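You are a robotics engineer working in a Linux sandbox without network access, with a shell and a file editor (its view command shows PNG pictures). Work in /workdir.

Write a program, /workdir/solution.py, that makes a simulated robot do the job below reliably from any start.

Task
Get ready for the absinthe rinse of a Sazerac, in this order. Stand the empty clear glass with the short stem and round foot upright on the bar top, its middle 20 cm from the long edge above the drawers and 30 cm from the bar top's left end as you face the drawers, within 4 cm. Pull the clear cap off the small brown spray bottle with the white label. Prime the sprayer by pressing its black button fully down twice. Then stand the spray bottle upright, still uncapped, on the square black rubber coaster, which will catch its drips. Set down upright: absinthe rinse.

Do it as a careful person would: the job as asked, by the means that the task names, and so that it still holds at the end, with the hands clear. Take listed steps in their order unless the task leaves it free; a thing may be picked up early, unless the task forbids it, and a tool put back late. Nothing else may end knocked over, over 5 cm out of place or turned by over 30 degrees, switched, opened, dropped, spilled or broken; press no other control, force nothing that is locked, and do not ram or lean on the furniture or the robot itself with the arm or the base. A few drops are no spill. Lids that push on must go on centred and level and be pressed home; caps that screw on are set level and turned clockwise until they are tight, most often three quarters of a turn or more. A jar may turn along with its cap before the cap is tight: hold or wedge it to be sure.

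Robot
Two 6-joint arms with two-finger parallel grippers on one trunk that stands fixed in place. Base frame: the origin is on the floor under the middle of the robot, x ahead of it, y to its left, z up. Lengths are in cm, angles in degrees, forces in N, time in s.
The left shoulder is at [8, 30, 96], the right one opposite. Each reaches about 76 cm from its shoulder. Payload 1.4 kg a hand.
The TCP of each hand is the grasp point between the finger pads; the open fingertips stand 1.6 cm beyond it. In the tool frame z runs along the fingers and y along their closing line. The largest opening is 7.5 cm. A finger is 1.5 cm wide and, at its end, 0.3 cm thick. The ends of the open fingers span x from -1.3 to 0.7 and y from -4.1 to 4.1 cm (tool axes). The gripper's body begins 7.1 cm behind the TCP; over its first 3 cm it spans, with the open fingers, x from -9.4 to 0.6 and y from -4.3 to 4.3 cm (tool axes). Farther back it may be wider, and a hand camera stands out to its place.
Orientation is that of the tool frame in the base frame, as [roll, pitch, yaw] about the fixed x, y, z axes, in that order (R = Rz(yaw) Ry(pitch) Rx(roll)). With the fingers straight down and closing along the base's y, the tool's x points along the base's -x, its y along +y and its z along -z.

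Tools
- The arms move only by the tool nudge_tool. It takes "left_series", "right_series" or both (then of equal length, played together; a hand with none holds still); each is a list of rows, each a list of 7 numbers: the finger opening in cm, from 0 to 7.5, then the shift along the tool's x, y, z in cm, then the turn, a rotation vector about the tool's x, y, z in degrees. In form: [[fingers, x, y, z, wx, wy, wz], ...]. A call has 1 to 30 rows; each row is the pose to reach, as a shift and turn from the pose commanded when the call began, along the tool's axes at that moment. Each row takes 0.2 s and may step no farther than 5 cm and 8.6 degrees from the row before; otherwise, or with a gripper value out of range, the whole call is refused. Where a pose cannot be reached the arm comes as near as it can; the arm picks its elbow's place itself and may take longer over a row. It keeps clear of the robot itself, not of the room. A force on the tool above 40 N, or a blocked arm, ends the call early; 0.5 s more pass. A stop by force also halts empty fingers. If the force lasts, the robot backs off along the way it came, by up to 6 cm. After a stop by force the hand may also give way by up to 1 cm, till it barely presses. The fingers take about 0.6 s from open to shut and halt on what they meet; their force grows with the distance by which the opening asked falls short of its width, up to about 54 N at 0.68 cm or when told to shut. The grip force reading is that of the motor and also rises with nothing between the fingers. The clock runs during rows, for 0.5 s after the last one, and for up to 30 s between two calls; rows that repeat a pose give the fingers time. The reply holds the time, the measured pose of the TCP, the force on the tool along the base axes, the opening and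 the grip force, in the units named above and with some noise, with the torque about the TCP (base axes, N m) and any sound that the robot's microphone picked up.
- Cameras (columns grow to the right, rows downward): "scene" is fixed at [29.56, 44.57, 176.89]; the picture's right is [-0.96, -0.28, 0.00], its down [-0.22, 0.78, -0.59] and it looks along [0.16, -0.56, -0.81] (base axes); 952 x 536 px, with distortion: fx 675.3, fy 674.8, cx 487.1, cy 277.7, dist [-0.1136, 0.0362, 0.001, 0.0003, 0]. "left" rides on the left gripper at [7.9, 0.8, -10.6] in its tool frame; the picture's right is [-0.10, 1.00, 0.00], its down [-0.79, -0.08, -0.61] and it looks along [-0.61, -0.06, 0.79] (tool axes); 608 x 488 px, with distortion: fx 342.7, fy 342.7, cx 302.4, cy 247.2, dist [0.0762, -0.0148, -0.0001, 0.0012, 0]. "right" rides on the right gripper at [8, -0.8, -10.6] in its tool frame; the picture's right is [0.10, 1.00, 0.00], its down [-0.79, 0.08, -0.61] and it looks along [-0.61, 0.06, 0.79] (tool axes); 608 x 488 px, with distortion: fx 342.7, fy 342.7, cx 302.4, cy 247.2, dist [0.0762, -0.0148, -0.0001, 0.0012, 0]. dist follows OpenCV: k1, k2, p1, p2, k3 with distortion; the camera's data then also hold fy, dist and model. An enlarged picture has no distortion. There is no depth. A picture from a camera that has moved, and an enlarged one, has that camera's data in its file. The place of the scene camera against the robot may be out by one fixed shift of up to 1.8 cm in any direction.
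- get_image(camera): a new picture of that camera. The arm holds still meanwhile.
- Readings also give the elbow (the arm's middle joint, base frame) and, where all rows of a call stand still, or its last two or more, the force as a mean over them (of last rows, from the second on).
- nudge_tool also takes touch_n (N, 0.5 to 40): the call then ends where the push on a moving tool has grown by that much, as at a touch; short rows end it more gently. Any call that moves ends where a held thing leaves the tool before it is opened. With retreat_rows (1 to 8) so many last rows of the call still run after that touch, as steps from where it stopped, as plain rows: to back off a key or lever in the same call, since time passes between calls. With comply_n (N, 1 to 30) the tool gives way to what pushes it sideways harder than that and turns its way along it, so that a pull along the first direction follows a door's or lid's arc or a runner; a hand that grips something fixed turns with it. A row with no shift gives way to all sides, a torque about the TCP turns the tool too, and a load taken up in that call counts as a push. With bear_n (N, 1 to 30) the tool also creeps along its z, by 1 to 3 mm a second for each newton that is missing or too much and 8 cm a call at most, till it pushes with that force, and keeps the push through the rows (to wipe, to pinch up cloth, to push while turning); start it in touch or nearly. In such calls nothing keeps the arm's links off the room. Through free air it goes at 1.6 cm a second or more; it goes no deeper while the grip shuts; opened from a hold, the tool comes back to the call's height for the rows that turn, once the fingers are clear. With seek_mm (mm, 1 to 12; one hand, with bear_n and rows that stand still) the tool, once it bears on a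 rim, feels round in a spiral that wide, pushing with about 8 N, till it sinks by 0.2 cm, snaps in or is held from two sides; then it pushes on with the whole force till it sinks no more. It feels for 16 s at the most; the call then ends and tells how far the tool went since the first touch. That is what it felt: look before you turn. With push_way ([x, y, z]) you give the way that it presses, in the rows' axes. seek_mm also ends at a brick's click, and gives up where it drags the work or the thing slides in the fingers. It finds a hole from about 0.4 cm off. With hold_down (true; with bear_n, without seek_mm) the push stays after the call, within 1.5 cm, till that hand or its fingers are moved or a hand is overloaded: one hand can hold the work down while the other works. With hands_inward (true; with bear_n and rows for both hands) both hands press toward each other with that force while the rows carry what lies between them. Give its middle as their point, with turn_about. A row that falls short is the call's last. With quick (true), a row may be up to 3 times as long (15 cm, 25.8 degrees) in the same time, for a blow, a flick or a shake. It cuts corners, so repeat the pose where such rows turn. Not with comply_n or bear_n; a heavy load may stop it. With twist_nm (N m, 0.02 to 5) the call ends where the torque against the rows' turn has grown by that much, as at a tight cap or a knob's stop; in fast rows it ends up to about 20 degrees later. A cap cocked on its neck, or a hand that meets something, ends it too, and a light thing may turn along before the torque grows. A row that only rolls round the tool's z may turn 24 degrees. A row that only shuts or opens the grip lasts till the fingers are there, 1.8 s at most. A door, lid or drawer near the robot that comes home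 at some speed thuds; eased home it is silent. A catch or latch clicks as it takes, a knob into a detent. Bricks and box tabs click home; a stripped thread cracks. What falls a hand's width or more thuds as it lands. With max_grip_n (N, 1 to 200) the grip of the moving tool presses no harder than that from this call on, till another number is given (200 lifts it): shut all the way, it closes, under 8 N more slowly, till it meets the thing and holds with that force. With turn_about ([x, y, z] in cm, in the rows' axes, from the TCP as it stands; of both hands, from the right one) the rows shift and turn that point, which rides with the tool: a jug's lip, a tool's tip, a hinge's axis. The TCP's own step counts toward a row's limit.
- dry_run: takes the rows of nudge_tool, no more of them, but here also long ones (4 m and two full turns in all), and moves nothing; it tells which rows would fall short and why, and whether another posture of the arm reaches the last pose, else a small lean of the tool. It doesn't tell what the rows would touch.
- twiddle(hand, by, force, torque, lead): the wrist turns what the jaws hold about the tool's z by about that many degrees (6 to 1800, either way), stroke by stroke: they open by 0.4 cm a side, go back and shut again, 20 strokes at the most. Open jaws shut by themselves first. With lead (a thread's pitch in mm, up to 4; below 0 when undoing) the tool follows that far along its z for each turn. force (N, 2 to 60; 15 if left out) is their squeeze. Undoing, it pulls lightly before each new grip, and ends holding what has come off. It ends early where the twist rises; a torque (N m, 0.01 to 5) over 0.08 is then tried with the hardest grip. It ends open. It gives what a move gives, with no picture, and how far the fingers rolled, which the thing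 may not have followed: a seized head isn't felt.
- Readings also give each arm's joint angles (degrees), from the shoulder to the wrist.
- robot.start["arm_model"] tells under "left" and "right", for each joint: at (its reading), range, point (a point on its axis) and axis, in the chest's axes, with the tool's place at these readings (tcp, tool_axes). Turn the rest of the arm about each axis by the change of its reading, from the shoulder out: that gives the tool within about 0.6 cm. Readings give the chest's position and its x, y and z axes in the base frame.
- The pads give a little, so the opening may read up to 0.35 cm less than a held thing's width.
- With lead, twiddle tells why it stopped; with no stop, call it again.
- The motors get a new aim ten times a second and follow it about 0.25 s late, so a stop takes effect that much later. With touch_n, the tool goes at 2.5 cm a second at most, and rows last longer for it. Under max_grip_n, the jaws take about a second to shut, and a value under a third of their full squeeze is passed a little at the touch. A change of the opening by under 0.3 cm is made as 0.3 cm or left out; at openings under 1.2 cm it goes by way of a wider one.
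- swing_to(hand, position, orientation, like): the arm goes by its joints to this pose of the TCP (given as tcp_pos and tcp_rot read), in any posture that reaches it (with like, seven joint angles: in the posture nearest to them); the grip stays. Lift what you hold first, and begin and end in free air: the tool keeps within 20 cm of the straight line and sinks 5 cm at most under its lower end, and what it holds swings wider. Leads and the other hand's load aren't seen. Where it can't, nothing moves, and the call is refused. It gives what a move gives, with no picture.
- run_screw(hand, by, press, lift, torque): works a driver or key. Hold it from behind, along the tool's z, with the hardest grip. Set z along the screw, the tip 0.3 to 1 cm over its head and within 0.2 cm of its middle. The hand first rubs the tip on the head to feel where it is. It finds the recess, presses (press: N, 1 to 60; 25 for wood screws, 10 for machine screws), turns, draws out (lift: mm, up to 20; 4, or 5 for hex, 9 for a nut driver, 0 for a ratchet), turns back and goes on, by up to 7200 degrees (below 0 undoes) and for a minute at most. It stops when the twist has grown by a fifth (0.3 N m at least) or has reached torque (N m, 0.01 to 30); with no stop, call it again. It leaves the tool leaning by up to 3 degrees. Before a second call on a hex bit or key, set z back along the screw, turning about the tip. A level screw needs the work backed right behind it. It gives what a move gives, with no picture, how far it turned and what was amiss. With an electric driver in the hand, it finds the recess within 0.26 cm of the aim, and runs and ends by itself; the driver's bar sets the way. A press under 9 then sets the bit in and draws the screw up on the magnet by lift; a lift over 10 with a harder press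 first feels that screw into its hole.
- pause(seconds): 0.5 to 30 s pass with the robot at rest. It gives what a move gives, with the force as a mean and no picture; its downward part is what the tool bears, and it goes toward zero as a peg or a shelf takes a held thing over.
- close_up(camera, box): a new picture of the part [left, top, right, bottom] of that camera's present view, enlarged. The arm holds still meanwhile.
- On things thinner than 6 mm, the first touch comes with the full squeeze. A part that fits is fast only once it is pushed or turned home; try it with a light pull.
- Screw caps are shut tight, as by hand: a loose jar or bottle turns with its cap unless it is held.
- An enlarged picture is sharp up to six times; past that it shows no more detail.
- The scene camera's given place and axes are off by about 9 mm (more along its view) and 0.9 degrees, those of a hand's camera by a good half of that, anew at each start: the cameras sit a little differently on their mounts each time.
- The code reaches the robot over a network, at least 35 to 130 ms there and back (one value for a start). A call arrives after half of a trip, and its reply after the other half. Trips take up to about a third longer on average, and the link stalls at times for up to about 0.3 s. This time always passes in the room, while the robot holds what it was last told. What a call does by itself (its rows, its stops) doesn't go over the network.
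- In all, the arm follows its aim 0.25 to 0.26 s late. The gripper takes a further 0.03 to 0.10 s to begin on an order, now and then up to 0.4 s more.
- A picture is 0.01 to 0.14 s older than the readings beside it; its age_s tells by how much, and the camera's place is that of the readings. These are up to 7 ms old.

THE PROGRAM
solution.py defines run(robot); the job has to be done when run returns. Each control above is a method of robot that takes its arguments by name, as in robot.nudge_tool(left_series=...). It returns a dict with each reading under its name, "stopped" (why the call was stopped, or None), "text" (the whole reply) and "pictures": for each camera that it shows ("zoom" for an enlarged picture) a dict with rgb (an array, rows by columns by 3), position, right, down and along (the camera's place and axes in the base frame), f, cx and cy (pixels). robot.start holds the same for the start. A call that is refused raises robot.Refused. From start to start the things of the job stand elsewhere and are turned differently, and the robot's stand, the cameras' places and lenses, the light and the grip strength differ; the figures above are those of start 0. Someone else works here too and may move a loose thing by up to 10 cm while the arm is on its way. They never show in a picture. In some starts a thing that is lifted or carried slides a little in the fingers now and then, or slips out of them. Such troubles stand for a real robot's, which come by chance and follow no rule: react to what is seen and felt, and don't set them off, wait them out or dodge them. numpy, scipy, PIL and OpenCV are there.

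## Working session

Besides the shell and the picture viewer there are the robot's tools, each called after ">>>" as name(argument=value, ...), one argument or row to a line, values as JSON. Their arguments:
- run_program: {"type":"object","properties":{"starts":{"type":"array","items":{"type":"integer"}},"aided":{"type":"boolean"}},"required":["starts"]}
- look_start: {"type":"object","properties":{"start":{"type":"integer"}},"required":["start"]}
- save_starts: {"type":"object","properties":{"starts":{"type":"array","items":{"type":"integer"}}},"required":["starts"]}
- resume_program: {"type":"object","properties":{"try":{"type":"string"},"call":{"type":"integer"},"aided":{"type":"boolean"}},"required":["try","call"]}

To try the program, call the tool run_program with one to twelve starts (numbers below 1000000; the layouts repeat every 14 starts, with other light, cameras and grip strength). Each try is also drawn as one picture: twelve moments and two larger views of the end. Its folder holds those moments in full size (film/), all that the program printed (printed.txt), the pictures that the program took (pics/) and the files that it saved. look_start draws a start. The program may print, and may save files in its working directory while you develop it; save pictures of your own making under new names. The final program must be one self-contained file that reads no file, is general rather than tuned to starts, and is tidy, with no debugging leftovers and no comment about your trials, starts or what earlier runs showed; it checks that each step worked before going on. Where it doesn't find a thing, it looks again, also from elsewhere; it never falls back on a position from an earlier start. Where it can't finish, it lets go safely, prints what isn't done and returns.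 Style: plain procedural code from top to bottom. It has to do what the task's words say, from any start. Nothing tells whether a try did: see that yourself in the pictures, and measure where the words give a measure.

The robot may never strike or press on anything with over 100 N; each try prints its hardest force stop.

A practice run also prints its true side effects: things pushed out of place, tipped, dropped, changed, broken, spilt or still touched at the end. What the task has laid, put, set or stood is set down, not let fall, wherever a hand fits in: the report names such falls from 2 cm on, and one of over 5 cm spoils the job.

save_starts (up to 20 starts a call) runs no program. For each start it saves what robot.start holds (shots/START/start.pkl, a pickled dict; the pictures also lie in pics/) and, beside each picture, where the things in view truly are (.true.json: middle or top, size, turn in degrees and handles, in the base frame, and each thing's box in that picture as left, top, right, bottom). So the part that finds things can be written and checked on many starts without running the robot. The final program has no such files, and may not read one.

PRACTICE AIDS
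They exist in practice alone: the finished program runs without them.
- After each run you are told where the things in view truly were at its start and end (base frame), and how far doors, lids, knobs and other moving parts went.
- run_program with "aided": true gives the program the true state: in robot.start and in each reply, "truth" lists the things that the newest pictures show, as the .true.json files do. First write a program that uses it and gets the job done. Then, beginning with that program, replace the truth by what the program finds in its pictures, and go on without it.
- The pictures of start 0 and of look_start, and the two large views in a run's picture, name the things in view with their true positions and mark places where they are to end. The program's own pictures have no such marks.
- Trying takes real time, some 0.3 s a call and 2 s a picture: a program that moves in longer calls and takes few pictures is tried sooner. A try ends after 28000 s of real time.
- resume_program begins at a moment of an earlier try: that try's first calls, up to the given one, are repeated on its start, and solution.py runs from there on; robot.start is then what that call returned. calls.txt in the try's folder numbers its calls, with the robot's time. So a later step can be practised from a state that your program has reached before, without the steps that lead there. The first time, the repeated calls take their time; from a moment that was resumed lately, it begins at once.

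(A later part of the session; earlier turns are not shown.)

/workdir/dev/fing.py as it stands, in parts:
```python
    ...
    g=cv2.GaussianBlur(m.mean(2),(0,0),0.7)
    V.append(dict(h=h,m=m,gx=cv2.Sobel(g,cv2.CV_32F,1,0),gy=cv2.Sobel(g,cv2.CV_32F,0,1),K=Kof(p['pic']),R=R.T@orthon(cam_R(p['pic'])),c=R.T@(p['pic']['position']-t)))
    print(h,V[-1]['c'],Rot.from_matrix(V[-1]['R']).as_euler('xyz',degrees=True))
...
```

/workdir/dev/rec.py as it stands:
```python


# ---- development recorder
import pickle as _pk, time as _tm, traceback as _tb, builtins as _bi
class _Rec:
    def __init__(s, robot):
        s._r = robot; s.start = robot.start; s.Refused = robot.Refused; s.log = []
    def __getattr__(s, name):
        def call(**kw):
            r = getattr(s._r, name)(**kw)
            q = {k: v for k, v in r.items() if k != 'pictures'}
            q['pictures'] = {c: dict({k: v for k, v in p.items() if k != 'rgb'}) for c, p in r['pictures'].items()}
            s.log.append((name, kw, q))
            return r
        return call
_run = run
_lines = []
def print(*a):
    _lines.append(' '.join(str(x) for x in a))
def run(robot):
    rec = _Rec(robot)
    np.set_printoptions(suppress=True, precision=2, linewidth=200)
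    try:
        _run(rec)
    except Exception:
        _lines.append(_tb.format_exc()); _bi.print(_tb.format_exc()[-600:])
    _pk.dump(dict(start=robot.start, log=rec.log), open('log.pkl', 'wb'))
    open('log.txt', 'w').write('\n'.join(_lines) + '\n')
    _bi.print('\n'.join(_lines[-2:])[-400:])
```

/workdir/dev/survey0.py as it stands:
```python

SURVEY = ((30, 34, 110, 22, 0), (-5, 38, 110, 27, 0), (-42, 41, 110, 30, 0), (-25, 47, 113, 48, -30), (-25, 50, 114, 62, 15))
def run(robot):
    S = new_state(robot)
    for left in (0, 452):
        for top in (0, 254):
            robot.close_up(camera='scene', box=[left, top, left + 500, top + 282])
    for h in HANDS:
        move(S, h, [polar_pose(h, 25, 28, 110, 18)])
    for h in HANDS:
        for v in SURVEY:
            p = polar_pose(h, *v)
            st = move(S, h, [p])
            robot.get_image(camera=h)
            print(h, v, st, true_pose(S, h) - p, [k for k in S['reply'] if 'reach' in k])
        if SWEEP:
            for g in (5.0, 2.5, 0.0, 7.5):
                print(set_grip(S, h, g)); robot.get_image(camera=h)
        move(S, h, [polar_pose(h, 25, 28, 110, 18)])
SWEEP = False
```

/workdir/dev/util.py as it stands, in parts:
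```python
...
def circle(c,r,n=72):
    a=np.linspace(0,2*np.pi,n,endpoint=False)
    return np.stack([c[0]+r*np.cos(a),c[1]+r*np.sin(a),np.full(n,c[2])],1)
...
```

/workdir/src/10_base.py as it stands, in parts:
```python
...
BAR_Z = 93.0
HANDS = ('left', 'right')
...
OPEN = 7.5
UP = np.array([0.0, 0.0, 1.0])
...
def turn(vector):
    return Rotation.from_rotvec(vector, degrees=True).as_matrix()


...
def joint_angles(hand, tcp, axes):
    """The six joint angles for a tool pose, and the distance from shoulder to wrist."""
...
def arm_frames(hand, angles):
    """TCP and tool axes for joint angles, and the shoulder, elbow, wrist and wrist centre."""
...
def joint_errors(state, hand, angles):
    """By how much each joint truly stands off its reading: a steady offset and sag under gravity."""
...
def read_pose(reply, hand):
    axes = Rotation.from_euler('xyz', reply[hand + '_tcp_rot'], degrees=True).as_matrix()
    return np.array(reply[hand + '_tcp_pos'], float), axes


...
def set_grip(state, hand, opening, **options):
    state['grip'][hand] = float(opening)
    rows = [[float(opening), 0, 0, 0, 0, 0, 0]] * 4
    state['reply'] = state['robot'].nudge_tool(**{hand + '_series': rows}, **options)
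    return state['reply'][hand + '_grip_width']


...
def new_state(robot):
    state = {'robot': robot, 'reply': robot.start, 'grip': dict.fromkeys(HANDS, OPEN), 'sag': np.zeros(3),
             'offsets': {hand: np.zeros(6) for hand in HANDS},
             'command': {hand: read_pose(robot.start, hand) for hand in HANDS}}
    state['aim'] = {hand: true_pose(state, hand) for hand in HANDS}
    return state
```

```bash
cd /workdir
cat > src/20_camera.py <<'EOF'


# ---------------------------------------------------------------- pictures

def as_view(picture):
    """A picture without distortion, with its lens matrix and its camera's stated place and axes."""
    lens = np.array([[picture['f'], 0, picture['cx']], [0, picture.get('fy', picture['f']), picture['cy']], [0, 0, 1]])
    rgb = np.ascontiguousarray(picture['rgb'])
    if 'dist' in picture:
        maps = cv2.initUndistortRectifyMap(lens, np.asarray(picture['dist'], float), None, lens,
                                           rgb.shape[1::-1], cv2.CV_32FC1)
        rgb = cv2.remap(rgb, *maps, cv2.INTER_CUBIC, borderMode=cv2.BORDER_REPLICATE)
    axes = Rotation.from_matrix(np.stack([picture['right'], picture['down'], picture['along']], 1)).as_matrix()
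    return {'rgb': rgb, 'lens': lens, 'axes': axes, 'place': np.array(picture['position'], float)}


def project(view, points):
    seen = (points - view['place']) @ (view['lens'] @ view['axes'].T).T
    return seen[..., :2] / np.maximum(seen[..., 2:], 1e-3)


def on_bar(view, pixels):
    """Where the rays through these pixels meet the plane of the bar top."""
    rays = (pixels - view['lens'][:2, 2]) / np.diag(view['lens'])[:2] @ view['axes'][:, :2].T + view['axes'][:, 2]
    return view['place'] + rays * (BAR_Z - view['place'][2]) / np.minimum(rays[..., 2:], -1e-3)


def bar_to_pixels(view):
    return view['lens'] @ view['axes'].T @ np.column_stack([np.eye(3)[:, :2], BAR_Z * UP - view['place']])


def sample(image, pixels, outside=0.0):
    pixels = np.clip(pixels, -1e4, 1e4).astype(np.float32)
    flat = pixels.reshape(-1, pixels.shape[-2], 2)
    parts = [cv2.remap(image, flat[k:k + 30000], None, cv2.INTER_LINEAR, borderValue=(outside,) * 4)
             for k in range(0, len(flat), 30000)]
    return np.concatenate(parts).reshape(pixels.shape[:-1] + image.shape[2:])


def blur(image, sigma):
    return cv2.GaussianBlur(image, (0, 0), sigma)


def edge_field(rgb, sigma, floor=0.02):
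    """Edge direction at each pixel as a doubled angle, its length near 1 on any clear edge."""
    level = blur(np.log(rgb.astype(np.float32) + 20), sigma)
    gx, gy = (cv2.Sobel(level, cv2.CV_32F, *order, scale=sigma / 8) for order in ((1, 0), (0, 1)))
    tensor = blur(np.stack([(gx * gx - gy * gy).mean(2), (2 * gx * gy).mean(2), (gx * gx + gy * gy).mean(2)], 2),
                  sigma)
    return tensor[..., :2] / (tensor[..., 2:] + floor ** 2)


def edge_support(view, field, points, tangents):
    """For each point of an outline: 1 where an edge runs along it, -1 across it, 0 without one."""
    pixels = project(view, points)
    along = project(view, points + 0.05 * tangents) - pixels
    dx, dy = along[..., 0], along[..., 1]
    found = sample(field, pixels)
    return (found[..., 0] * (dy * dy - dx * dx) - found[..., 1] * 2 * dx * dy) / (dx * dx + dy * dy + 1e-9)


def grid(centre, halves, steps):
    spans = [middle + step * np.arange(-round(half / step), round(half / step) + 1)
             for middle, half, step in zip(centre, halves, steps)]
    return np.stack(np.meshgrid(*spans, indexing='ij'), -1).reshape(-1, len(spans))


def scene_mosaic(state):
    """The scene camera's whole view at twice its sharpness, from four enlarged pictures."""
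    height, width = state['robot'].start['pictures']['scene']['rgb'].shape[:2]
    wide, high = int(0.525 * width), int(0.525 * height)
    tiles = [as_view(state['robot'].close_up(camera='scene', box=[left, top, left + wide, top + high])
                     ['pictures']['zoom']) for left in (0, width - wide) for top in (0, height - high)]
    f = max(tile['lens'][0, 0] for tile in tiles)
    corners = np.vstack([(np.array([(0, 0), tile['rgb'].shape[1::-1]]) - tile['lens'][:2, 2]) * f / tile['lens'][0, 0]
                         for tile in tiles])
    lens = np.array([[f, 0, -corners[:, 0].min()], [0, f, -corners[:, 1].min()], [0, 0, 1]])
    rgb = np.zeros((int(np.ptp(corners[:, 1])), int(np.ptp(corners[:, 0])), 3), np.uint8)
    for border in (cv2.BORDER_REPLICATE, cv2.BORDER_TRANSPARENT):
        for tile in tiles:
            cv2.warpAffine(tile['rgb'], (lens @ np.linalg.inv(tile['lens']))[:2], rgb.shape[1::-1], rgb,
                           cv2.INTER_LINEAR, border)
    return corrected_scene(state, dict(tiles[0], rgb=rgb, lens=lens))


def corrected_scene(state, view):
    stated = as_view(state['robot'].start['pictures']['scene']) if 'stated' not in state else state['stated']
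    state['stated'] = stated
    return dict(view, axes=turn(state['scene_error'][:3]) @ stated['axes'],
                place=stated['place'] + state['scene_error'][3:])


def hand_view(state, hand):
    """A new picture from a hand, placed by the calibration as it stands."""
    view = as_view(state['robot'].get_image(camera=hand)['pictures'][hand])
    tcp, axes = read_pose(state['reply'], hand)
    if hand not in state['mount']:
        state['mount'][hand] = (view['place'] - tcp) @ axes, axes.T @ view['axes']
    return placed(state, dict(view, hand=hand, angles=joint_angles(hand, tcp, axes)[0],
                              opening=state['reply'][hand + '_grip_width']))


def placed(state, view, play=0.0):
    hand = view['hand']
    tcp, axes, _ = arm_frames(hand, view['angles'] + joint_errors(state, hand, view['angles']) + play)
    place, mount_axes = state['mount'][hand]
    twist = turn(state['mount_error'][hand])
    return dict(view, tcp=tcp, tool=axes, axes=axes @ twist @ mount_axes,
                place=tcp + axes @ (FINGERTIPS + twist @ (place - FINGERTIPS)))


# ---------------------------------------------------------------- calibration

FINGERTIPS = np.array([0.6, 0.0, 1.6])
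FINGER_EDGES = np.array([[[0.6, 0.0, 1.6], [-0.88, 0.0, 1.6]], [[-0.88, 0.0, 1.6], [-4.3, 0.0, -3.58]],
                         [[0.7, 0.13, 1.6], [0.7, 0.63, -1.24]], [[0.7, 0.63, -1.24], [0.7, 1.58, -3.5]]])


def fit_mount(state, hand, views):
    """Finds where the camera sits on its hand from the outline of the open fingers."""
    share = np.linspace(0.1, 0.9, 10)[:, None, None]
    spans = FINGER_EDGES[:, 1] - FINGER_EDGES[:, 0]
    points = (FINGER_EDGES[:, 0] + share * spans).reshape(-1, 3) + [0, OPEN / 2, 0]
    tangents = np.tile(spans / np.linalg.norm(spans, axis=1, keepdims=True), (len(share), 1))
    points, tangents = (np.vstack([part, part * [1, -1, 1]]) for part in (points, tangents))
    place, axes = state['mount'][hand]
    view = {'lens': views[0]['lens'], 'place': place, 'axes': axes}
    shift = np.zeros(3)
    for sigma, floor, halves, steps in ((2.0, 0.02, (1.5, 1.5, 2.4), (0.1, 0.1, 0.2)),
                                        (0.8, 0.08, (0.16, 0.16, 0.4), (0.02, 0.02, 0.04))):
        field = np.mean([edge_field(each['rgb'], sigma, floor) for each in views], 0)
        shifts = shift + grid(np.zeros(3), halves, steps) @ axes.T
        shift = shifts[edge_support(view, field, points - shifts[:, None], tangents).mean(1).argmax()]
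    state['mount'][hand] = place + shift, axes


def speckle(grey, fine, coarse):
    detail = blur(grey, fine) - blur(grey, coarse)
    return detail / np.sqrt(blur(detail * detail, 2 * coarse) + 1e-4)


def log_grey(rgb):
    return np.log(cv2.cvtColor(rgb, cv2.COLOR_RGB2GRAY).astype(np.float32) + 15)


def match_patches(scene, view, radius, fine, half_w, half_h):
    """Pairs of pixels (hand picture, scene picture) that show the same patch of the stone."""
    grey = log_grey(view['rgb'])
    height, width = grey.shape
    to_scene = bar_to_pixels(scene) @ np.linalg.inv(bar_to_pixels(view))
    size = (width + 2 * radius, height + 2 * radius)
    stretched = to_scene @ np.array([[1, 0, -radius], [0, 1 / 3, -radius - 1 / 3], [0, 0, 1]])
    expected = cv2.warpPerspective(log_grey(scene['rgb']), stretched, (size[0], 3 * size[1]),
                                   flags=cv2.INTER_LINEAR | cv2.WARP_INVERSE_MAP, borderMode=cv2.BORDER_REPLICATE)
    expected = speckle(cv2.resize(expected, size, interpolation=cv2.INTER_AREA), fine, 5 * fine)
    seen = speckle(grey, fine, 5 * fine)
    centres = np.mgrid[half_w + 12:width - half_w - 12:26, half_h + 10:height - half_h:22].reshape(2, -1).T
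    pairs = []
    for u, v in centres[np.linalg.norm(on_bar(view, centres) - view['place'], axis=1) < 65]:
        scores = cv2.matchTemplate(expected[v - half_h:v + half_h + 2 * radius, u - half_w:u + half_w + 2 * radius],
                                   seen[v - half_h:v + half_h, u - half_w:u + half_w], cv2.TM_CCOEFF_NORMED)
        _, best, _, (i, j) = cv2.minMaxLoc(scores)
        if best > 0.35 and 0 < i < 2 * radius and 0 < j < 2 * radius:
            di, dj = ((a - c) / (2 * (a - 2 * b + c) - 1e-9) for a, b, c in (scores[j, i - 1:i + 2], scores[j - 1:j + 2, i]))
            there = to_scene @ [u + i + di - radius, v + j + dj - radius, 1]
            pairs.append([u, v, *there[:2] / there[2]])
    return np.array(pairs).reshape(-1, 4)


def match_stone(scene, view):
    """Matches the bar top's speckle between a hand picture and the scene, coarse to fine."""
    for radius, fine, half_w, half_h, tolerance in ((80, 2.0, 32, 22, 6.0), (20, 1.5, 24, 16, 3.0),
                                                    (6, 1.2, 24, 16, 1.5)):
        pairs = match_patches(scene, view, radius, fine, half_w, half_h)
        if len(pairs) < 15:
            return None
        points = on_bar(scene, pairs[:, 2:])
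        agree = cv2.findHomography(points[:, :2], pairs[:, :2], cv2.RANSAC, tolerance, maxIters=4000)[1].ravel() > 0
        if agree.sum() < 15:
            return None
        pairs, points = pairs[agree], points[agree]

        def shifted(change, view=view):
            return dict(view, axes=turn(change[:3]) @ view['axes'], place=view['place'] + change[3:])

        view = shifted(least_squares(lambda change: np.append(project(shifted(change), points) - pairs[:, :2],
                                                              0.2 * change), np.zeros(6), loss='soft_l1').x)
    return pairs[np.linspace(0, len(pairs) - 1, min(len(pairs), 60)).astype(int)] if len(pairs) >= 30 else None


def calibrate(state):
    """Fits the scene camera's place and the arms' joint offsets to all matched hand pictures."""
    views = state['matched']
    spread = np.concatenate([[0.6] * 3, [1.5] * 3, [0.06, 0.15, 0.5], ([2.0] * 6 + [0.35] * 3) * 2,
                             [0.25, 0.1, 0.1, 0.15, 0.2, 0.25] * len(views)])

    def adopt(values):
        state['scene_error'], state['sag'] = values[:6], values[6:9]
        for hand, own in zip(HANDS, values[9:27].reshape(2, 9)):
            state['offsets'][hand], state['mount_error'][hand] = own[:6], own[6:]
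        state['scene'] = corrected_scene(state, state['scene'])

    def misfit(values):
        adopt(values)
        plays = values[27:].reshape(-1, 6)
        return np.concatenate([(project(placed(state, view, play), on_bar(state['scene'], view['pairs'][:, 2:]))
                                - view['pairs'][:, :2]).ravel() for view, play in zip(views, plays)])

    values = np.zeros(len(spread))
    owner = np.repeat(np.arange(len(views)), [2 * len(view['pairs']) for view in views])
    for _ in range(5):
        errors = misfit(values)
        slopes = np.zeros((len(errors), len(values)))
        for k in range(33):
            nudged = values.copy()
            nudged[k if k < 27 else slice(k, None, 6)] += 0.01
            slopes[np.arange(len(errors)), k if k < 27 else k + 6 * owner] = (misfit(nudged) - errors) / 0.01
        weights = 1 / np.hypot(1, errors / (3 * np.median(np.abs(errors)) + 0.3))
        values = values - np.linalg.solve(slopes.T @ (slopes * weights[:, None]) + np.diag(spread ** -2),
                                          slopes.T @ (errors * weights) + values / spread ** 2)
    state['fit'] = values, np.sqrt(np.mean(misfit(values) ** 2))
    adopt(values)
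EOF
python3 - <<'EOF'
t=open('/workdir/src/10_base.py').read()
t=t.replace("""             'offsets': {hand: np.zeros(6) for hand in HANDS},
""","""             'offsets': {hand: np.zeros(6) for hand in HANDS}, 'scene_error': np.zeros(6), 'mount': {},
             'mount_error': {hand: np.zeros(3) for hand in HANDS}, 'matched': [],
""")
open('/workdir/src/10_base.py','w').write(t)
EOF
cat > dev/off.py <<'EOF'
"""offline helpers: exec the src parts, replay logs"""
import glob,pickle,json,time,sys,os,re
import numpy as np, cv2
np.set_printoptions(suppress=True,linewidth=220,precision=2)
for _f in sorted(glob.glob('/workdir/src/*.py')): exec(compile(open(_f).read(),_f,'exec'))
def load(run):
    D=pickle.load(open(run+'/log.pkl','rb'))
    files=sorted(f for f in glob.glob(run+'/pics/*.png') if not os.path.basename(f).startswith('000'))
    k=0
    for name,kw,r in D['log']:
        for c,p in r['pictures'].items():
            assert c in files[k],(c,files[k]); p['file']=files[k]; k+=1
    return D
def with_rgb(r):
    return dict(r,pictures={c:dict(p,rgb=cv2.imread(p['file'])[:,:,::-1].copy()) for c,p in r['pictures'].items()})
class Replay:
    class Refused(Exception): pass
    def __init__(s,run):
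        D=load(run); s.start=D['start']; s.log=D['log']; s.i=0
    def __getattr__(s,name):
        def call(**kw):
            n,_,r=s.log[s.i]; assert n==name,(s.i,n,name); s.i+=1
            return with_rgb(r)
        return call
def truth(run):
    n=int(re.search(r'start(\d+)',run).group(1))%14
    T={}
    for c in ['scene','left','right']:
        for t in json.load(open(f'/workdir/shots/{n}/pics/000_{c}.true.json'))['things']: T.setdefault(t['name'],t)
    b=T['bar top']['top']
    return dict(glass=np.array(T['footed glass']['centre'][:2]),bottle=np.array(T['absinthe atomiser']['centre'][:2]),coaster=np.array(T['rubber coaster']['centre'][:2]),corner=np.array([b[0]-38,b[1]+63]))
def survey_replay(run):
    rb=Replay(run); S=new_state(rb); S['scene']=scene_mosaic(S); V=[]
    while rb.i<len(rb.log):
        n,kw,r=rb.log[rb.i]
        if n=='get_image': V.append(hand_view(S,kw['camera']))
        else: S['reply']=r; rb.i+=1
    return S,V
def dots(im,uv,col,s=1.0,r=1.0):
    for p in np.reshape(uv,(-1,2)):
        if np.abs(p).max()<1e4: cv2.circle(im,tuple(np.round((p*s+(s-1)/2)*16).astype(int)),int(r*16),col,-1,cv2.LINE_AA,4)
def tile(ims,n):
    h=max(i.shape[0] for i in ims); w=max(i.shape[1] for i in ims)
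    ims=[cv2.copyMakeBorder(np.ascontiguousarray(i),0,h-i.shape[0],0,w-i.shape[1],cv2.BORDER_CONSTANT) for i in ims]
    ims+= [np.zeros_like(ims[0])]*(-len(ims)%n)
    return np.vstack([np.hstack(ims[k:k+n]) for k in range(0,len(ims),n)])
EOF
cat > dev/t2.py <<'EOF'
exec(open('/workdir/dev/off.py').read())
os.makedirs('/workdir/cache',exist_ok=True)
for run in sorted(glob.glob('runs/00[45]_*')):
    t0=time.time(); S,V=survey_replay(run)
    V=[v for v in V if v['opening']>7.3]; ms=[]
    for h in HANDS:
        p0=S['mount'][h][0]; fit_mount(S,h,[v for v in V if v['hand']==h]); ms.append(S['mount'][h][0]-p0)
    t1=time.time(); ns=[]
    for v in V:
        pr=match_stone(S['scene'],placed(S,v)); ns.append(0 if pr is None else len(pr))
        if pr is not None: S['matched'].append(dict(v,pairs=pr))
    t2=time.time(); calibrate(S); t3=time.time(); x=S['fit'][0]
    print(run[5:],ns,'rms %.2f'%S['fit'][1],'t %.1f %.1f %.1f'%(t1-t0,t2-t1,t3-t2),'mount',*ms,'\n   scene',x[:6],'sag',x[6:9],'L',x[9:18].round(1),'R',x[18:27].round(1))
    S.pop('robot'); pickle.dump((S,V),open('/workdir/cache/'+run[5:]+'.pkl','wb'))
EOF
python3 dev/t2.py
```

```text
004_start23 [60, 60, 60, 60, 0, 0, 60, 60, 60, 60, 0, 0] rms 0.27 t 1.6 3.0 0.2 mount [-0.17 -0.58  0.03] [-0.83 -0.26  0.09] 
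   scene [-0.41 -0.33 -1.75 -0.74 -4.55 -2.01] sag [0.04 0.06 0.92] L [-1.8 -1.2  1.2 -3.6 -0.7 -1.5  0.1 -0.1  0. ] R [-2.6 -0.8  1.8  1.1  2.1 -1.  -0.1 -0.1 -0.1]
004_start4 [60, 60, 60, 60, 40, 37, 60, 60, 60, 60, 43, 43] rms 0.29 t 1.5 2.9 0.3 mount [-0.48  0.5  -0.03] [ 0.51  0.43 -0.25] 
   scene [-0.09 -0.58  0.71 -0.96  0.61  0.2 ] sag [0.07 0.17 0.16] L [ 0.7  0.8 -1.4  2.  -0.5  4.5 -0.1 -0.1  0.1] R [ 0.1  0.3 -1.   0.4  0.   1.5  0.   0.3  0.1]
004_start6 [43, 60, 60, 53, 0, 0, 0, 60, 60, 60, 60, 58] rms 0.44 t 1.5 3.2 0.2 mount [-0.3  -0.09  0.62] [-0.47 -0.18  0.51] 
   scene [ 0.93  0.84 -3.42 -0.89 -1.81 -0.64] sag [0.02 0.1  0.23] L [-3.3 -1.1  1.1 -4.3  2.4  0.3 -0.3 -0.2  0.1] R [-2.7  1.1 -0.4  4.4  0.4 -0.5 -0.3 -0.  -0. ]
005_start0 [0, 60, 60, 60, 0, 60, 60, 60, 60, 39] rms 0.28 t 1.3 2.7 0.3 mount [-0.19 -0.78  0.25] [-0.17 -0.18  0.59] 
   scene [ 0.63  0.45  0.24 -0.39  0.31  0.24] sag [0.07 0.1  0.1 ] L [-0.8  0.7 -0.9  0.4  1.8  0.8 -0.  -0.2 -0. ] R [-0.2  0.3 -0.6  1.1 -0.7 -2.   0.  -0.  -0.1]
005_start1 [60, 60, 60, 60, 0, 59, 60, 60, 60, 0] rms 0.30 t 1.3 2.6 0.2 mount [ 0.15  0.26 -0.32] [0.18 0.   0.09] 
   scene [ 0.26  0.67  0.16 -1.36  0.27 -1.27] sag [0.01 0.04 0.48] L [ 0.2 -0.7  0.9  1.2 -0.1  0.3 -0.2  0.1  0.1] R [-0.5 -0.1  0.1  2.   0.9  3.8  0.1  0.3  0. ]
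005_start10 [60, 60, 60, 60, 39, 30, 60, 60, 60, 46] rms 0.33 t 1.3 3.1 0.2 mount [ 0.42  0.02 -0.08] [-0.75  0.76  0.83] 
   scene [-0.11 -0.   -0.25 -1.6  -1.06  0.26] sag [0.03 0.07 0.41] L [-0.2 -0.8  1.3  1.1 -0.1  0.2  0.  -0.1  0.1] R [-0.1 -0.6  1.2  2.   0.1  1.9  0.1 -0.  -0.1]
005_start11 [52, 60, 60, 60, 42, 0, 60, 60, 60, 0] rms 0.28 t 1.3 3.1 0.2 mount [-0.17 -1.    0.8 ] [-0.19 -0.1   0.16] 
   scene [ 0.99 -0.42 -1.26 -0.57  0.26 -0.49] sag [0.07 0.08 0.22] L [-0.6 -0.2  0.1  1.1 -0.4  0.5  0.2 -0.2  0.1] R [-0.8  0.4  0.1  3.5 -0.5 -0.6 -0.2  0.2 -0. ]
005_start12 [45, 60, 60, 60, 40, 60, 60, 60, 60, 0] rms 0.31 t 1.4 3.1 0.3 mount [-0.19 -0.14 -0.66] [ 0.33  0.45 -0.24] 
   scene [ 0.14  0.21  2.09  2.9   0.76 -1.07] sag [0.07 0.13 0.12] L [ 1.7  0.6 -1.1  2.2  0.5  0.7 -0.   0.   0.1] R [ 2.1  0.7 -1.6 -1.9 -1.1 -0.6  0.2 -0.  -0.1]
005_start13 [60, 60, 60, 60, 0, 60, 60, 60, 60, 0] rms 0.30 t 1.3 2.9 0.2 mount [0.06 0.37 0.43] [-0.21  0.36  0.32] 
   scene [ 0.35 -0.25  0.44  0.68 -1.44 -0.04] sag [ 0.06  0.03 -0.17] L [ 0.4  0.3 -0.9 -0.1  0.5  2.1  0.1 -0.2  0. ] R [ 0.5  0.7 -1.6 -0.1 -1.2 -0.1  0.2  0.2 -0.1]
005_start3 [0, 60, 60, 60, 0, 60, 60, 60, 60, 45] rms 0.32 t 1.3 2.7 0.3 mount [ 0.35  0.11 -0.69] [0.6  0.24 0.14] 
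   scene [ 0.04  0.21 -2.5   0.41 -1.83 -0.18] sag [0.07 0.09 0.36] L [-1.5 -0.3  0.1  0.2  0.3  1.3 -0.1 -0.1  0.1] R [-2.   0.8 -0.2  5.7  0.4  3.2  0.2  0.2 -0.1]
005_start30 [60, 60, 60, 60, 38, 0, 60, 60, 60, 0] rms 0.31 t 1.3 2.7 0.2 mount [ 0.08 -0.13 -0.15] [-0.25  0.03  0.  ] 
   scene [ 0.71 -0.09  1.46  0.11 -0.02 -0.65] sag [0.02 0.01 0.15] L [ 0.9  0.   0.3  2.3  0.7 -1.2 -0.1  0.1 -0. ] R [ 1.2 -0.3  0.2 -0.6 -0.8  0.5 -0.1 -0.1 -0. ]
005_start32 [60, 60, 60, 60, 52, 32, 60, 60, 60, 36] rms 0.28 t 1.3 2.7 0.2 mount [ 0.68 -0.39 -0.37] [-0.54  0.13  0.48] 
   scene [ 0.57  0.11  0.76  1.63 -0.35 -0.2 ] sag [0.08 0.12 0.1 ] L [ 0.7  0.8 -1.2  1.9 -0.6  4.4  0.1 -0.1  0.2] R [ 0.1 -0.  -0.6  0.1  0.3  1.4  0.  -0.   0. ]
005_start5 [60, 60, 60, 60, 0, 60, 60, 60, 60, 0] rms 0.32 t 1.3 2.6 0.2 mount [-0.15 -0.01  0.59] [-0.11 -0.31 -0.16] 
   scene [-0.57  0.8   1.08  3.54 -1.22  0.78] sag [0.05 0.04 0.07] L [ 0.8  0.5 -0.6  0.7 -0.6  0.4 -0.3  0.1  0.1] R [ 0.6  0.1 -0.7 -0.8 -0.7 -1.4  0.1  0.1 -0.1]
005_start7 [60, 60, 60, 60, 30, 60, 60, 60, 60, 38] rms 0.32 t 1.2 2.7 0.2 mount [-0.22  0.16 -0.1 ] [-0.57  0.42  0.69] 
   scene [ 0.49  0.55 -0.87  0.22 -0.14 -0.74] sag [0.03 0.07 0.31] L [ 0.1  0.1 -0.2  0.  -1.3 -0.3  0.2 -0.2  0. ] R [-0.8  0.2 -0.2  1.8  0.3  1.7  0.6 -0.  -0.1]
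005_start8 [60, 60, 60, 57, 0, 60, 60, 60, 60, 0] rms 0.29 t 1.3 2.5 0.2 mount [-0.22  0.18 -0.1 ] [0.27 0.23 0.14] 
   scene [-1.08 -0.19 -2.31 -2.46 -1.54 -3.61] sag [0.02 0.05 0.69] L [-1.2 -0.5  0.2 -2.7 -0.3 -1.6  0.1 -0.2 -0. ] R [-2.6 -0.1  0.5  1.9  3.2 -3.2 -0.1  0.2 -0.2]
```

```bash
cd /workdir && ls -la . src dev cache runs | head -120
```

```text
.:
total 52
drwxr-xr-x  9 agent agent 4096 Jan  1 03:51 .
drwxr-xr-x 22 root  root  4096 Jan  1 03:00 ..
drwxr-xr-x  2 agent agent 4096 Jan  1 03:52 cache
drwxr-xr-x  2 agent agent 4096 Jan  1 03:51 dev
drwxr-xr-x  2 agent agent 4096 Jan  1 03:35 pics
drwxr-xr-x 22 agent agent 4096 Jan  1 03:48 runs
drwxr-xr-x 22 agent agent 4096 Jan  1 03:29 shots
-rw-r--r--  1 agent agent 9376 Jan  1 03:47 solution.py
drwxr-xr-x  2 agent agent 4096 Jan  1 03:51 src
drwxr-xr-x  3 agent agent 4096 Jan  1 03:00 start0

cache:
total 240948
drwxr-xr-x 2 agent agent     4096 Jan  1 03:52 .
drwxr-xr-x 9 agent agent     4096 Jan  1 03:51 ..
-rw-r--r-- 1 agent agent 17877558 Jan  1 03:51 004_start23.pkl
-rw-r--r-- 1 agent agent 17886479 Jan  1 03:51 004_start4.pkl
-rw-r--r-- 1 agent agent 17878806 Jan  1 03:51 004_start6.pkl
-rw-r--r-- 1 agent agent 16095509 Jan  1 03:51 005_start0.pkl
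-rw-r--r-- 1 agent agent 16096152 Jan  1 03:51 005_start1.pkl
-rw-r--r-- 1 agent agent 16098247 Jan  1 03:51 005_start10.pkl
-rw-r--r-- 1 agent agent 16095349 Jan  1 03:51 005_start11.pkl
-rw-r--r-- 1 agent agent 16097139 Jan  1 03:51 005_start12.pkl
-rw-r--r-- 1 agent agent 16038750 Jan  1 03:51 005_start13.pkl
-rw-r--r-- 1 agent agent 16095704 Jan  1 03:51 005_start3.pkl
-rw-r--r-- 1 agent agent 16095473 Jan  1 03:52 005_start30.pkl
-rw-r--r-- 1 agent agent 16098409 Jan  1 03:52 005_start32.pkl
-rw-r--r-- 1 agent agent 16096181 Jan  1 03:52 005_start5.pkl
-rw-r--r-- 1 agent agent 16052829 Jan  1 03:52 005_start7.pkl
-rw-r--r-- 1 agent agent 16096089 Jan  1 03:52 005_start8.pkl

dev:
total 56
drwxr-xr-x 2 agent agent 4096 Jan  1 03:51 .
drwxr-xr-x 9 agent agent 4096 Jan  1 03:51 ..
-rw-r--r-- 1 agent agent 2254 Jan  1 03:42 ba.py
-rw-r--r-- 1 agent agent 2021 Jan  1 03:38 explore1.py
-rw-r--r-- 1 agent agent 2621 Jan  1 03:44 fing.py
-rw-r--r-- 1 agent agent 2231 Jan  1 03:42 kin.py
-rw-r--r-- 1 agent agent 2284 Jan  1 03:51 off.py
-rw-r--r-- 1 agent agent 1070 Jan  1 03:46 rec.py
-rw-r--r-- 1 agent agent 4775 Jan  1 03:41 reg.py
-rw-r--r-- 1 agent agent  815 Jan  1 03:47 survey0.py
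-rw-r--r-- 1 agent agent  994 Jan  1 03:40 t1.py
-rw-r--r-- 1 agent agent  863 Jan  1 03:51 t2.py
-rw-r--r-- 1 agent agent 1833 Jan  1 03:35 util.py

runs:
total 88
drwxr-xr-x 22 agent agent 4096 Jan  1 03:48 .
drwxr-xr-x  9 agent agent 4096 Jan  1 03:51 ..
drwxr-xr-x  4 agent agent 4096 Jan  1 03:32 002_start14
drwxr-xr-x  4 agent agent 4096 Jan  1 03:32 002_start3
drwxr-xr-x  4 agent agent 4096 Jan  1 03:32 002_start5
drwxr-xr-x  4 agent agent 4096 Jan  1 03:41 003_start16
drwxr-xr-x  4 agent agent 4096 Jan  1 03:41 003_start2
drwxr-xr-x  4 agent agent 4096 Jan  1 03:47 004_start23
drwxr-xr-x  4 agent agent 4096 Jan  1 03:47 004_start4
drwxr-xr-x  4 agent agent 4096 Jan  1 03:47 004_start6
drwxr-xr-x  4 agent agent 4096 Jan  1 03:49 005_start0
drwxr-xr-x  4 agent agent 4096 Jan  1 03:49 005_start1
drwxr-xr-x  4 agent agent 4096 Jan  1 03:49 005_start10
drwxr-xr-x  4 agent agent 4096 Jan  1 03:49 005_start11
drwxr-xr-x  4 agent agent 4096 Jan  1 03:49 005_start12
drwxr-xr-x  4 agent agent 4096 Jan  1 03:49 005_start13
drwxr-xr-x  4 agent agent 4096 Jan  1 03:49 005_start3
drwxr-xr-x  4 agent agent 4096 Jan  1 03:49 005_start30
drwxr-xr-x  4 agent agent 4096 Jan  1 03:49 005_start32
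drwxr-xr-x  4 agent agent 4096 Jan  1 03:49 005_start5
drwxr-xr-x  4 agent agent 4096 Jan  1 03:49 005_start7
drwxr-xr-x  4 agent agent 4096 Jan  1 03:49 005_start8

src:
total 28
drwxr-xr-x 2 agent agent  4096 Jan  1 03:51 .
drwxr-xr-x 9 agent agent  4096 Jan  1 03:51 ..
-rw-r--r-- 1 agent agent  7614 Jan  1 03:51 10_base.py
-rw-r--r-- 1 agent agent 11854 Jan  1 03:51 20_camera.py
```

```bash
cd /workdir && cat src/10_base.py
```

```text
"""Absinthe rinse: place the glass, uncap and prime the atomiser, stand it on its coaster.

Lengths are in cm and angles in degrees, in the robot's base frame. A hand's pose is
(x, y, z, yaw, tilt): the fingers point towards `yaw`, raised by `tilt` from straight down,
and close along a level line.
"""
import cv2
import numpy as np
from scipy.optimize import least_squares
from scipy.spatial.transform import Rotation

BAR_Z = 93.0
HANDS = ('left', 'right')
OUTWARD = {'left': 1.0, 'right': -1.0}
ARM_BASE = {'left': np.array([6.0, 30.0, 96.0]), 'right': np.array([6.0, -30.0, 96.0])}
UPPER_ARM, FOREARM, WRIST_LINK, ELBOW_KINK = 26.4, 25.23, 7.39, 13.76
WRIST_TO_TCP = np.array([4.35, 0.0, 16.66])
OPEN = 7.5
UP = np.array([0.0, 0.0, 1.0])


# ---------------------------------------------------------------- kinematics

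def turn(vector):
    return Rotation.from_rotvec(vector, degrees=True).as_matrix()


def heading(yaw):
    yaw = np.radians(yaw)
    return np.stack([np.cos(yaw), np.sin(yaw), 0 * yaw], -1)


def bearing(vector):
    return np.degrees(np.arctan2(vector[..., 1], vector[..., 0]))


def tool_axes(pose):
    ahead, tilt = heading(pose[..., 3]), np.radians(pose[..., 4:5])
    x = -np.cos(tilt) * ahead - np.sin(tilt) * UP
    z = np.sin(tilt) * ahead - np.cos(tilt) * UP
    return np.stack([x, np.cross(z, x), z], -1)


def joint_angles(hand, tcp, axes):
    """The six joint angles for a tool pose, and the distance from shoulder to wrist."""
    x, y, z = axes[..., 0], axes[..., 1], axes[..., 2]
    centre = tcp - axes @ WRIST_TO_TCP - ARM_BASE[hand]
    swing = bearing(centre)
    ahead, across = heading(swing), heading(swing + 90)
    side = np.arcsin(np.clip((z * across).sum(-1), -1, 1))
    pitch = np.arctan2((z * ahead).sum(-1), z[..., 2]) % (2 * np.pi)
    out = np.hypot(centre[..., 0], centre[..., 1]) - 2.0 - WRIST_LINK * np.sin(pitch)
    high = centre[..., 2] - WRIST_LINK * np.cos(pitch)
    span = np.hypot(out, high)
    bend = np.arccos(np.clip((span ** 2 - UPPER_ARM ** 2 - FOREARM ** 2) / (2 * UPPER_ARM * FOREARM), -1, 1))
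    shoulder = np.arctan2(out, high) - np.arctan2(FOREARM * np.sin(bend), UPPER_ARM + FOREARM * np.cos(bend))
    elbow = bend + np.radians(ELBOW_KINK)
    back = -np.cos(pitch)[..., None] * ahead + np.sin(pitch)[..., None] * UP
    roll = np.arctan2((back * y).sum(-1), -(back * x).sum(-1))
    angles = [np.radians(swing), shoulder, elbow, pitch - shoulder - elbow, side, roll]
    return np.degrees(np.stack(angles, -1)), span


def arm_frames(hand, angles):
    """TCP and tool axes for joint angles, and the shoulder, elbow, wrist and wrist centre."""
    ahead, across = heading(angles[..., 0]), heading(angles[..., 0] + 90)
    shoulder, elbow, wrist, side, roll = (np.radians(angles[..., k:k + 1]) for k in range(1, 6))
    pitch = shoulder + elbow + wrist
    joints = [ARM_BASE[hand] + 2.0 * ahead]
    for length, slope in ((UPPER_ARM, shoulder), (FOREARM, shoulder + elbow - np.radians(ELBOW_KINK)),
                          (WRIST_LINK, pitch)):
        link = np.sin(slope) * ahead + np.cos(slope) * UP
        joints.append(joints[-1] + length * link)
    z = np.cos(side) * link + np.sin(side) * across
    back = -np.cos(pitch) * ahead + np.sin(pitch) * UP
    x = -np.cos(roll) * back - np.sin(roll) * np.cross(z, back)
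    axes = np.stack([x, np.cross(z, x), z], -1)
    return joints[-1] + axes @ WRIST_TO_TCP, axes, joints


def joint_errors(state, hand, angles):
    """By how much each joint truly stands off its reading: a steady offset and sag under gravity."""
    lever = np.sin(np.radians(np.cumsum(angles[..., 1:4], -1) - [0, ELBOW_KINK, 0]))
    torque = np.cumsum((lever * [8.5, 5.0, 1.4])[..., ::-1], -1)[..., ::-1]
    errors = np.zeros(angles.shape) + state['offsets'][hand]
    errors[..., 1:4] += state['sag'] * (torque - [9.0, 5.5, 0.9])
    return errors


def read_pose(reply, hand):
    axes = Rotation.from_euler('xyz', reply[hand + '_tcp_rot'], degrees=True).as_matrix()
    return np.array(reply[hand + '_tcp_pos'], float), axes


def true_frame(state, hand):
    angles = joint_angles(hand, *read_pose(state['reply'], hand))[0]
    return arm_frames(hand, angles + joint_errors(state, hand, angles))[:2]


def true_pose(state, hand):
    tcp, axes = true_frame(state, hand)
    yaw = bearing(axes[:, 1]) - 90
    tilt = np.degrees(np.arctan2(axes[:, 2] @ heading(yaw), -axes[2, 2]))
    return np.array([*tcp, (yaw + 180) % 360 - 180, tilt])


def motor_frames(state, hand, poses):
    """The poses to command so that the hand truly comes to `poses`."""
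    angles = joint_angles(hand, poses[..., :3], tool_axes(poses))[0]
    return arm_frames(hand, angles - joint_errors(state, hand, angles))[:2]


# ---------------------------------------------------------------- motion

def between(start, end, step, eased=False):
    """Poses from `start` (left out) to `end`, about `step` cm or twice as many degrees apart."""
    change = np.asarray(end, float) - start
    size = max(np.linalg.norm(change[:3]), np.linalg.norm(change[3:]) / 1.8)
    count = int(size / step * (1.5 if eased else 1.0)) + 1
    share = np.arange(1, count + 1) / count
    if eased:
        share = share ** 2 * (3 - 2 * share)
    return start + share[:, None] * change


def send(state, hand, poses, **options):
    """Plays poses on one arm, a row each. Returns why it was stopped, or None."""
    tcps, frames = motor_frames(state, hand, np.asarray(poses))
    for first in range(0, len(poses), 30):
        origin, axes = state['command'][hand]
        shifts = (tcps[first:first + 30] - origin) @ axes
        turns = Rotation.from_matrix(axes.T @ frames[first:first + 30]).as_rotvec(degrees=True)
        rows = [[state['grip'][hand], *row] for row in np.round(np.hstack([shifts, turns]), 4).tolist()]
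        state['reply'] = state['robot'].nudge_tool(**{hand + '_series': rows}, **options)
        if state['reply']['stopped']:
            state['command'][hand] = read_pose(state['reply'], hand)
            state['aim'][hand] = true_pose(state, hand)
            return state['reply']['stopped']
        last = first + len(rows) - 1
        state['command'][hand] = tcps[last], frames[last]
        state['aim'][hand] = np.array(poses[last])
    return None


def move(state, hand, waypoints, step=3.0, eased=False, **options):
    poses, here = [], state['aim'][hand]
    for waypoint in waypoints:
        poses.extend(between(here, waypoint, step, eased))
        here = poses[-1]
    return send(state, hand, poses + [here], **options)


def set_grip(state, hand, opening, **options):
    state['grip'][hand] = float(opening)
    rows = [[float(opening), 0, 0, 0, 0, 0, 0]] * 4
    state['reply'] = state['robot'].nudge_tool(**{hand + '_series': rows}, **options)
    return state['reply'][hand + '_grip_width']


def polar_pose(hand, swing, reach, z, tilt, skew=0.0):
    """A pose given from the arm's base; `swing` and `skew` count outward, away from the other arm."""
    swing, skew = OUTWARD[hand] * swing, OUTWARD[hand] * skew
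    return np.array([*(ARM_BASE[hand] + reach * heading(swing))[:2], z, swing + skew, tilt])


def new_state(robot):
    state = {'robot': robot, 'reply': robot.start, 'grip': dict.fromkeys(HANDS, OPEN), 'sag': np.zeros(3),
             'offsets': {hand: np.zeros(6) for hand in HANDS}, 'scene_error': np.zeros(6), 'mount': {},
             'mount_error': {hand: np.zeros(3) for hand in HANDS}, 'matched': [],
             'command': {hand: read_pose(robot.start, hand) for hand in HANDS}}
    state['aim'] = {hand: true_pose(state, hand) for hand in HANDS}
    return state
```

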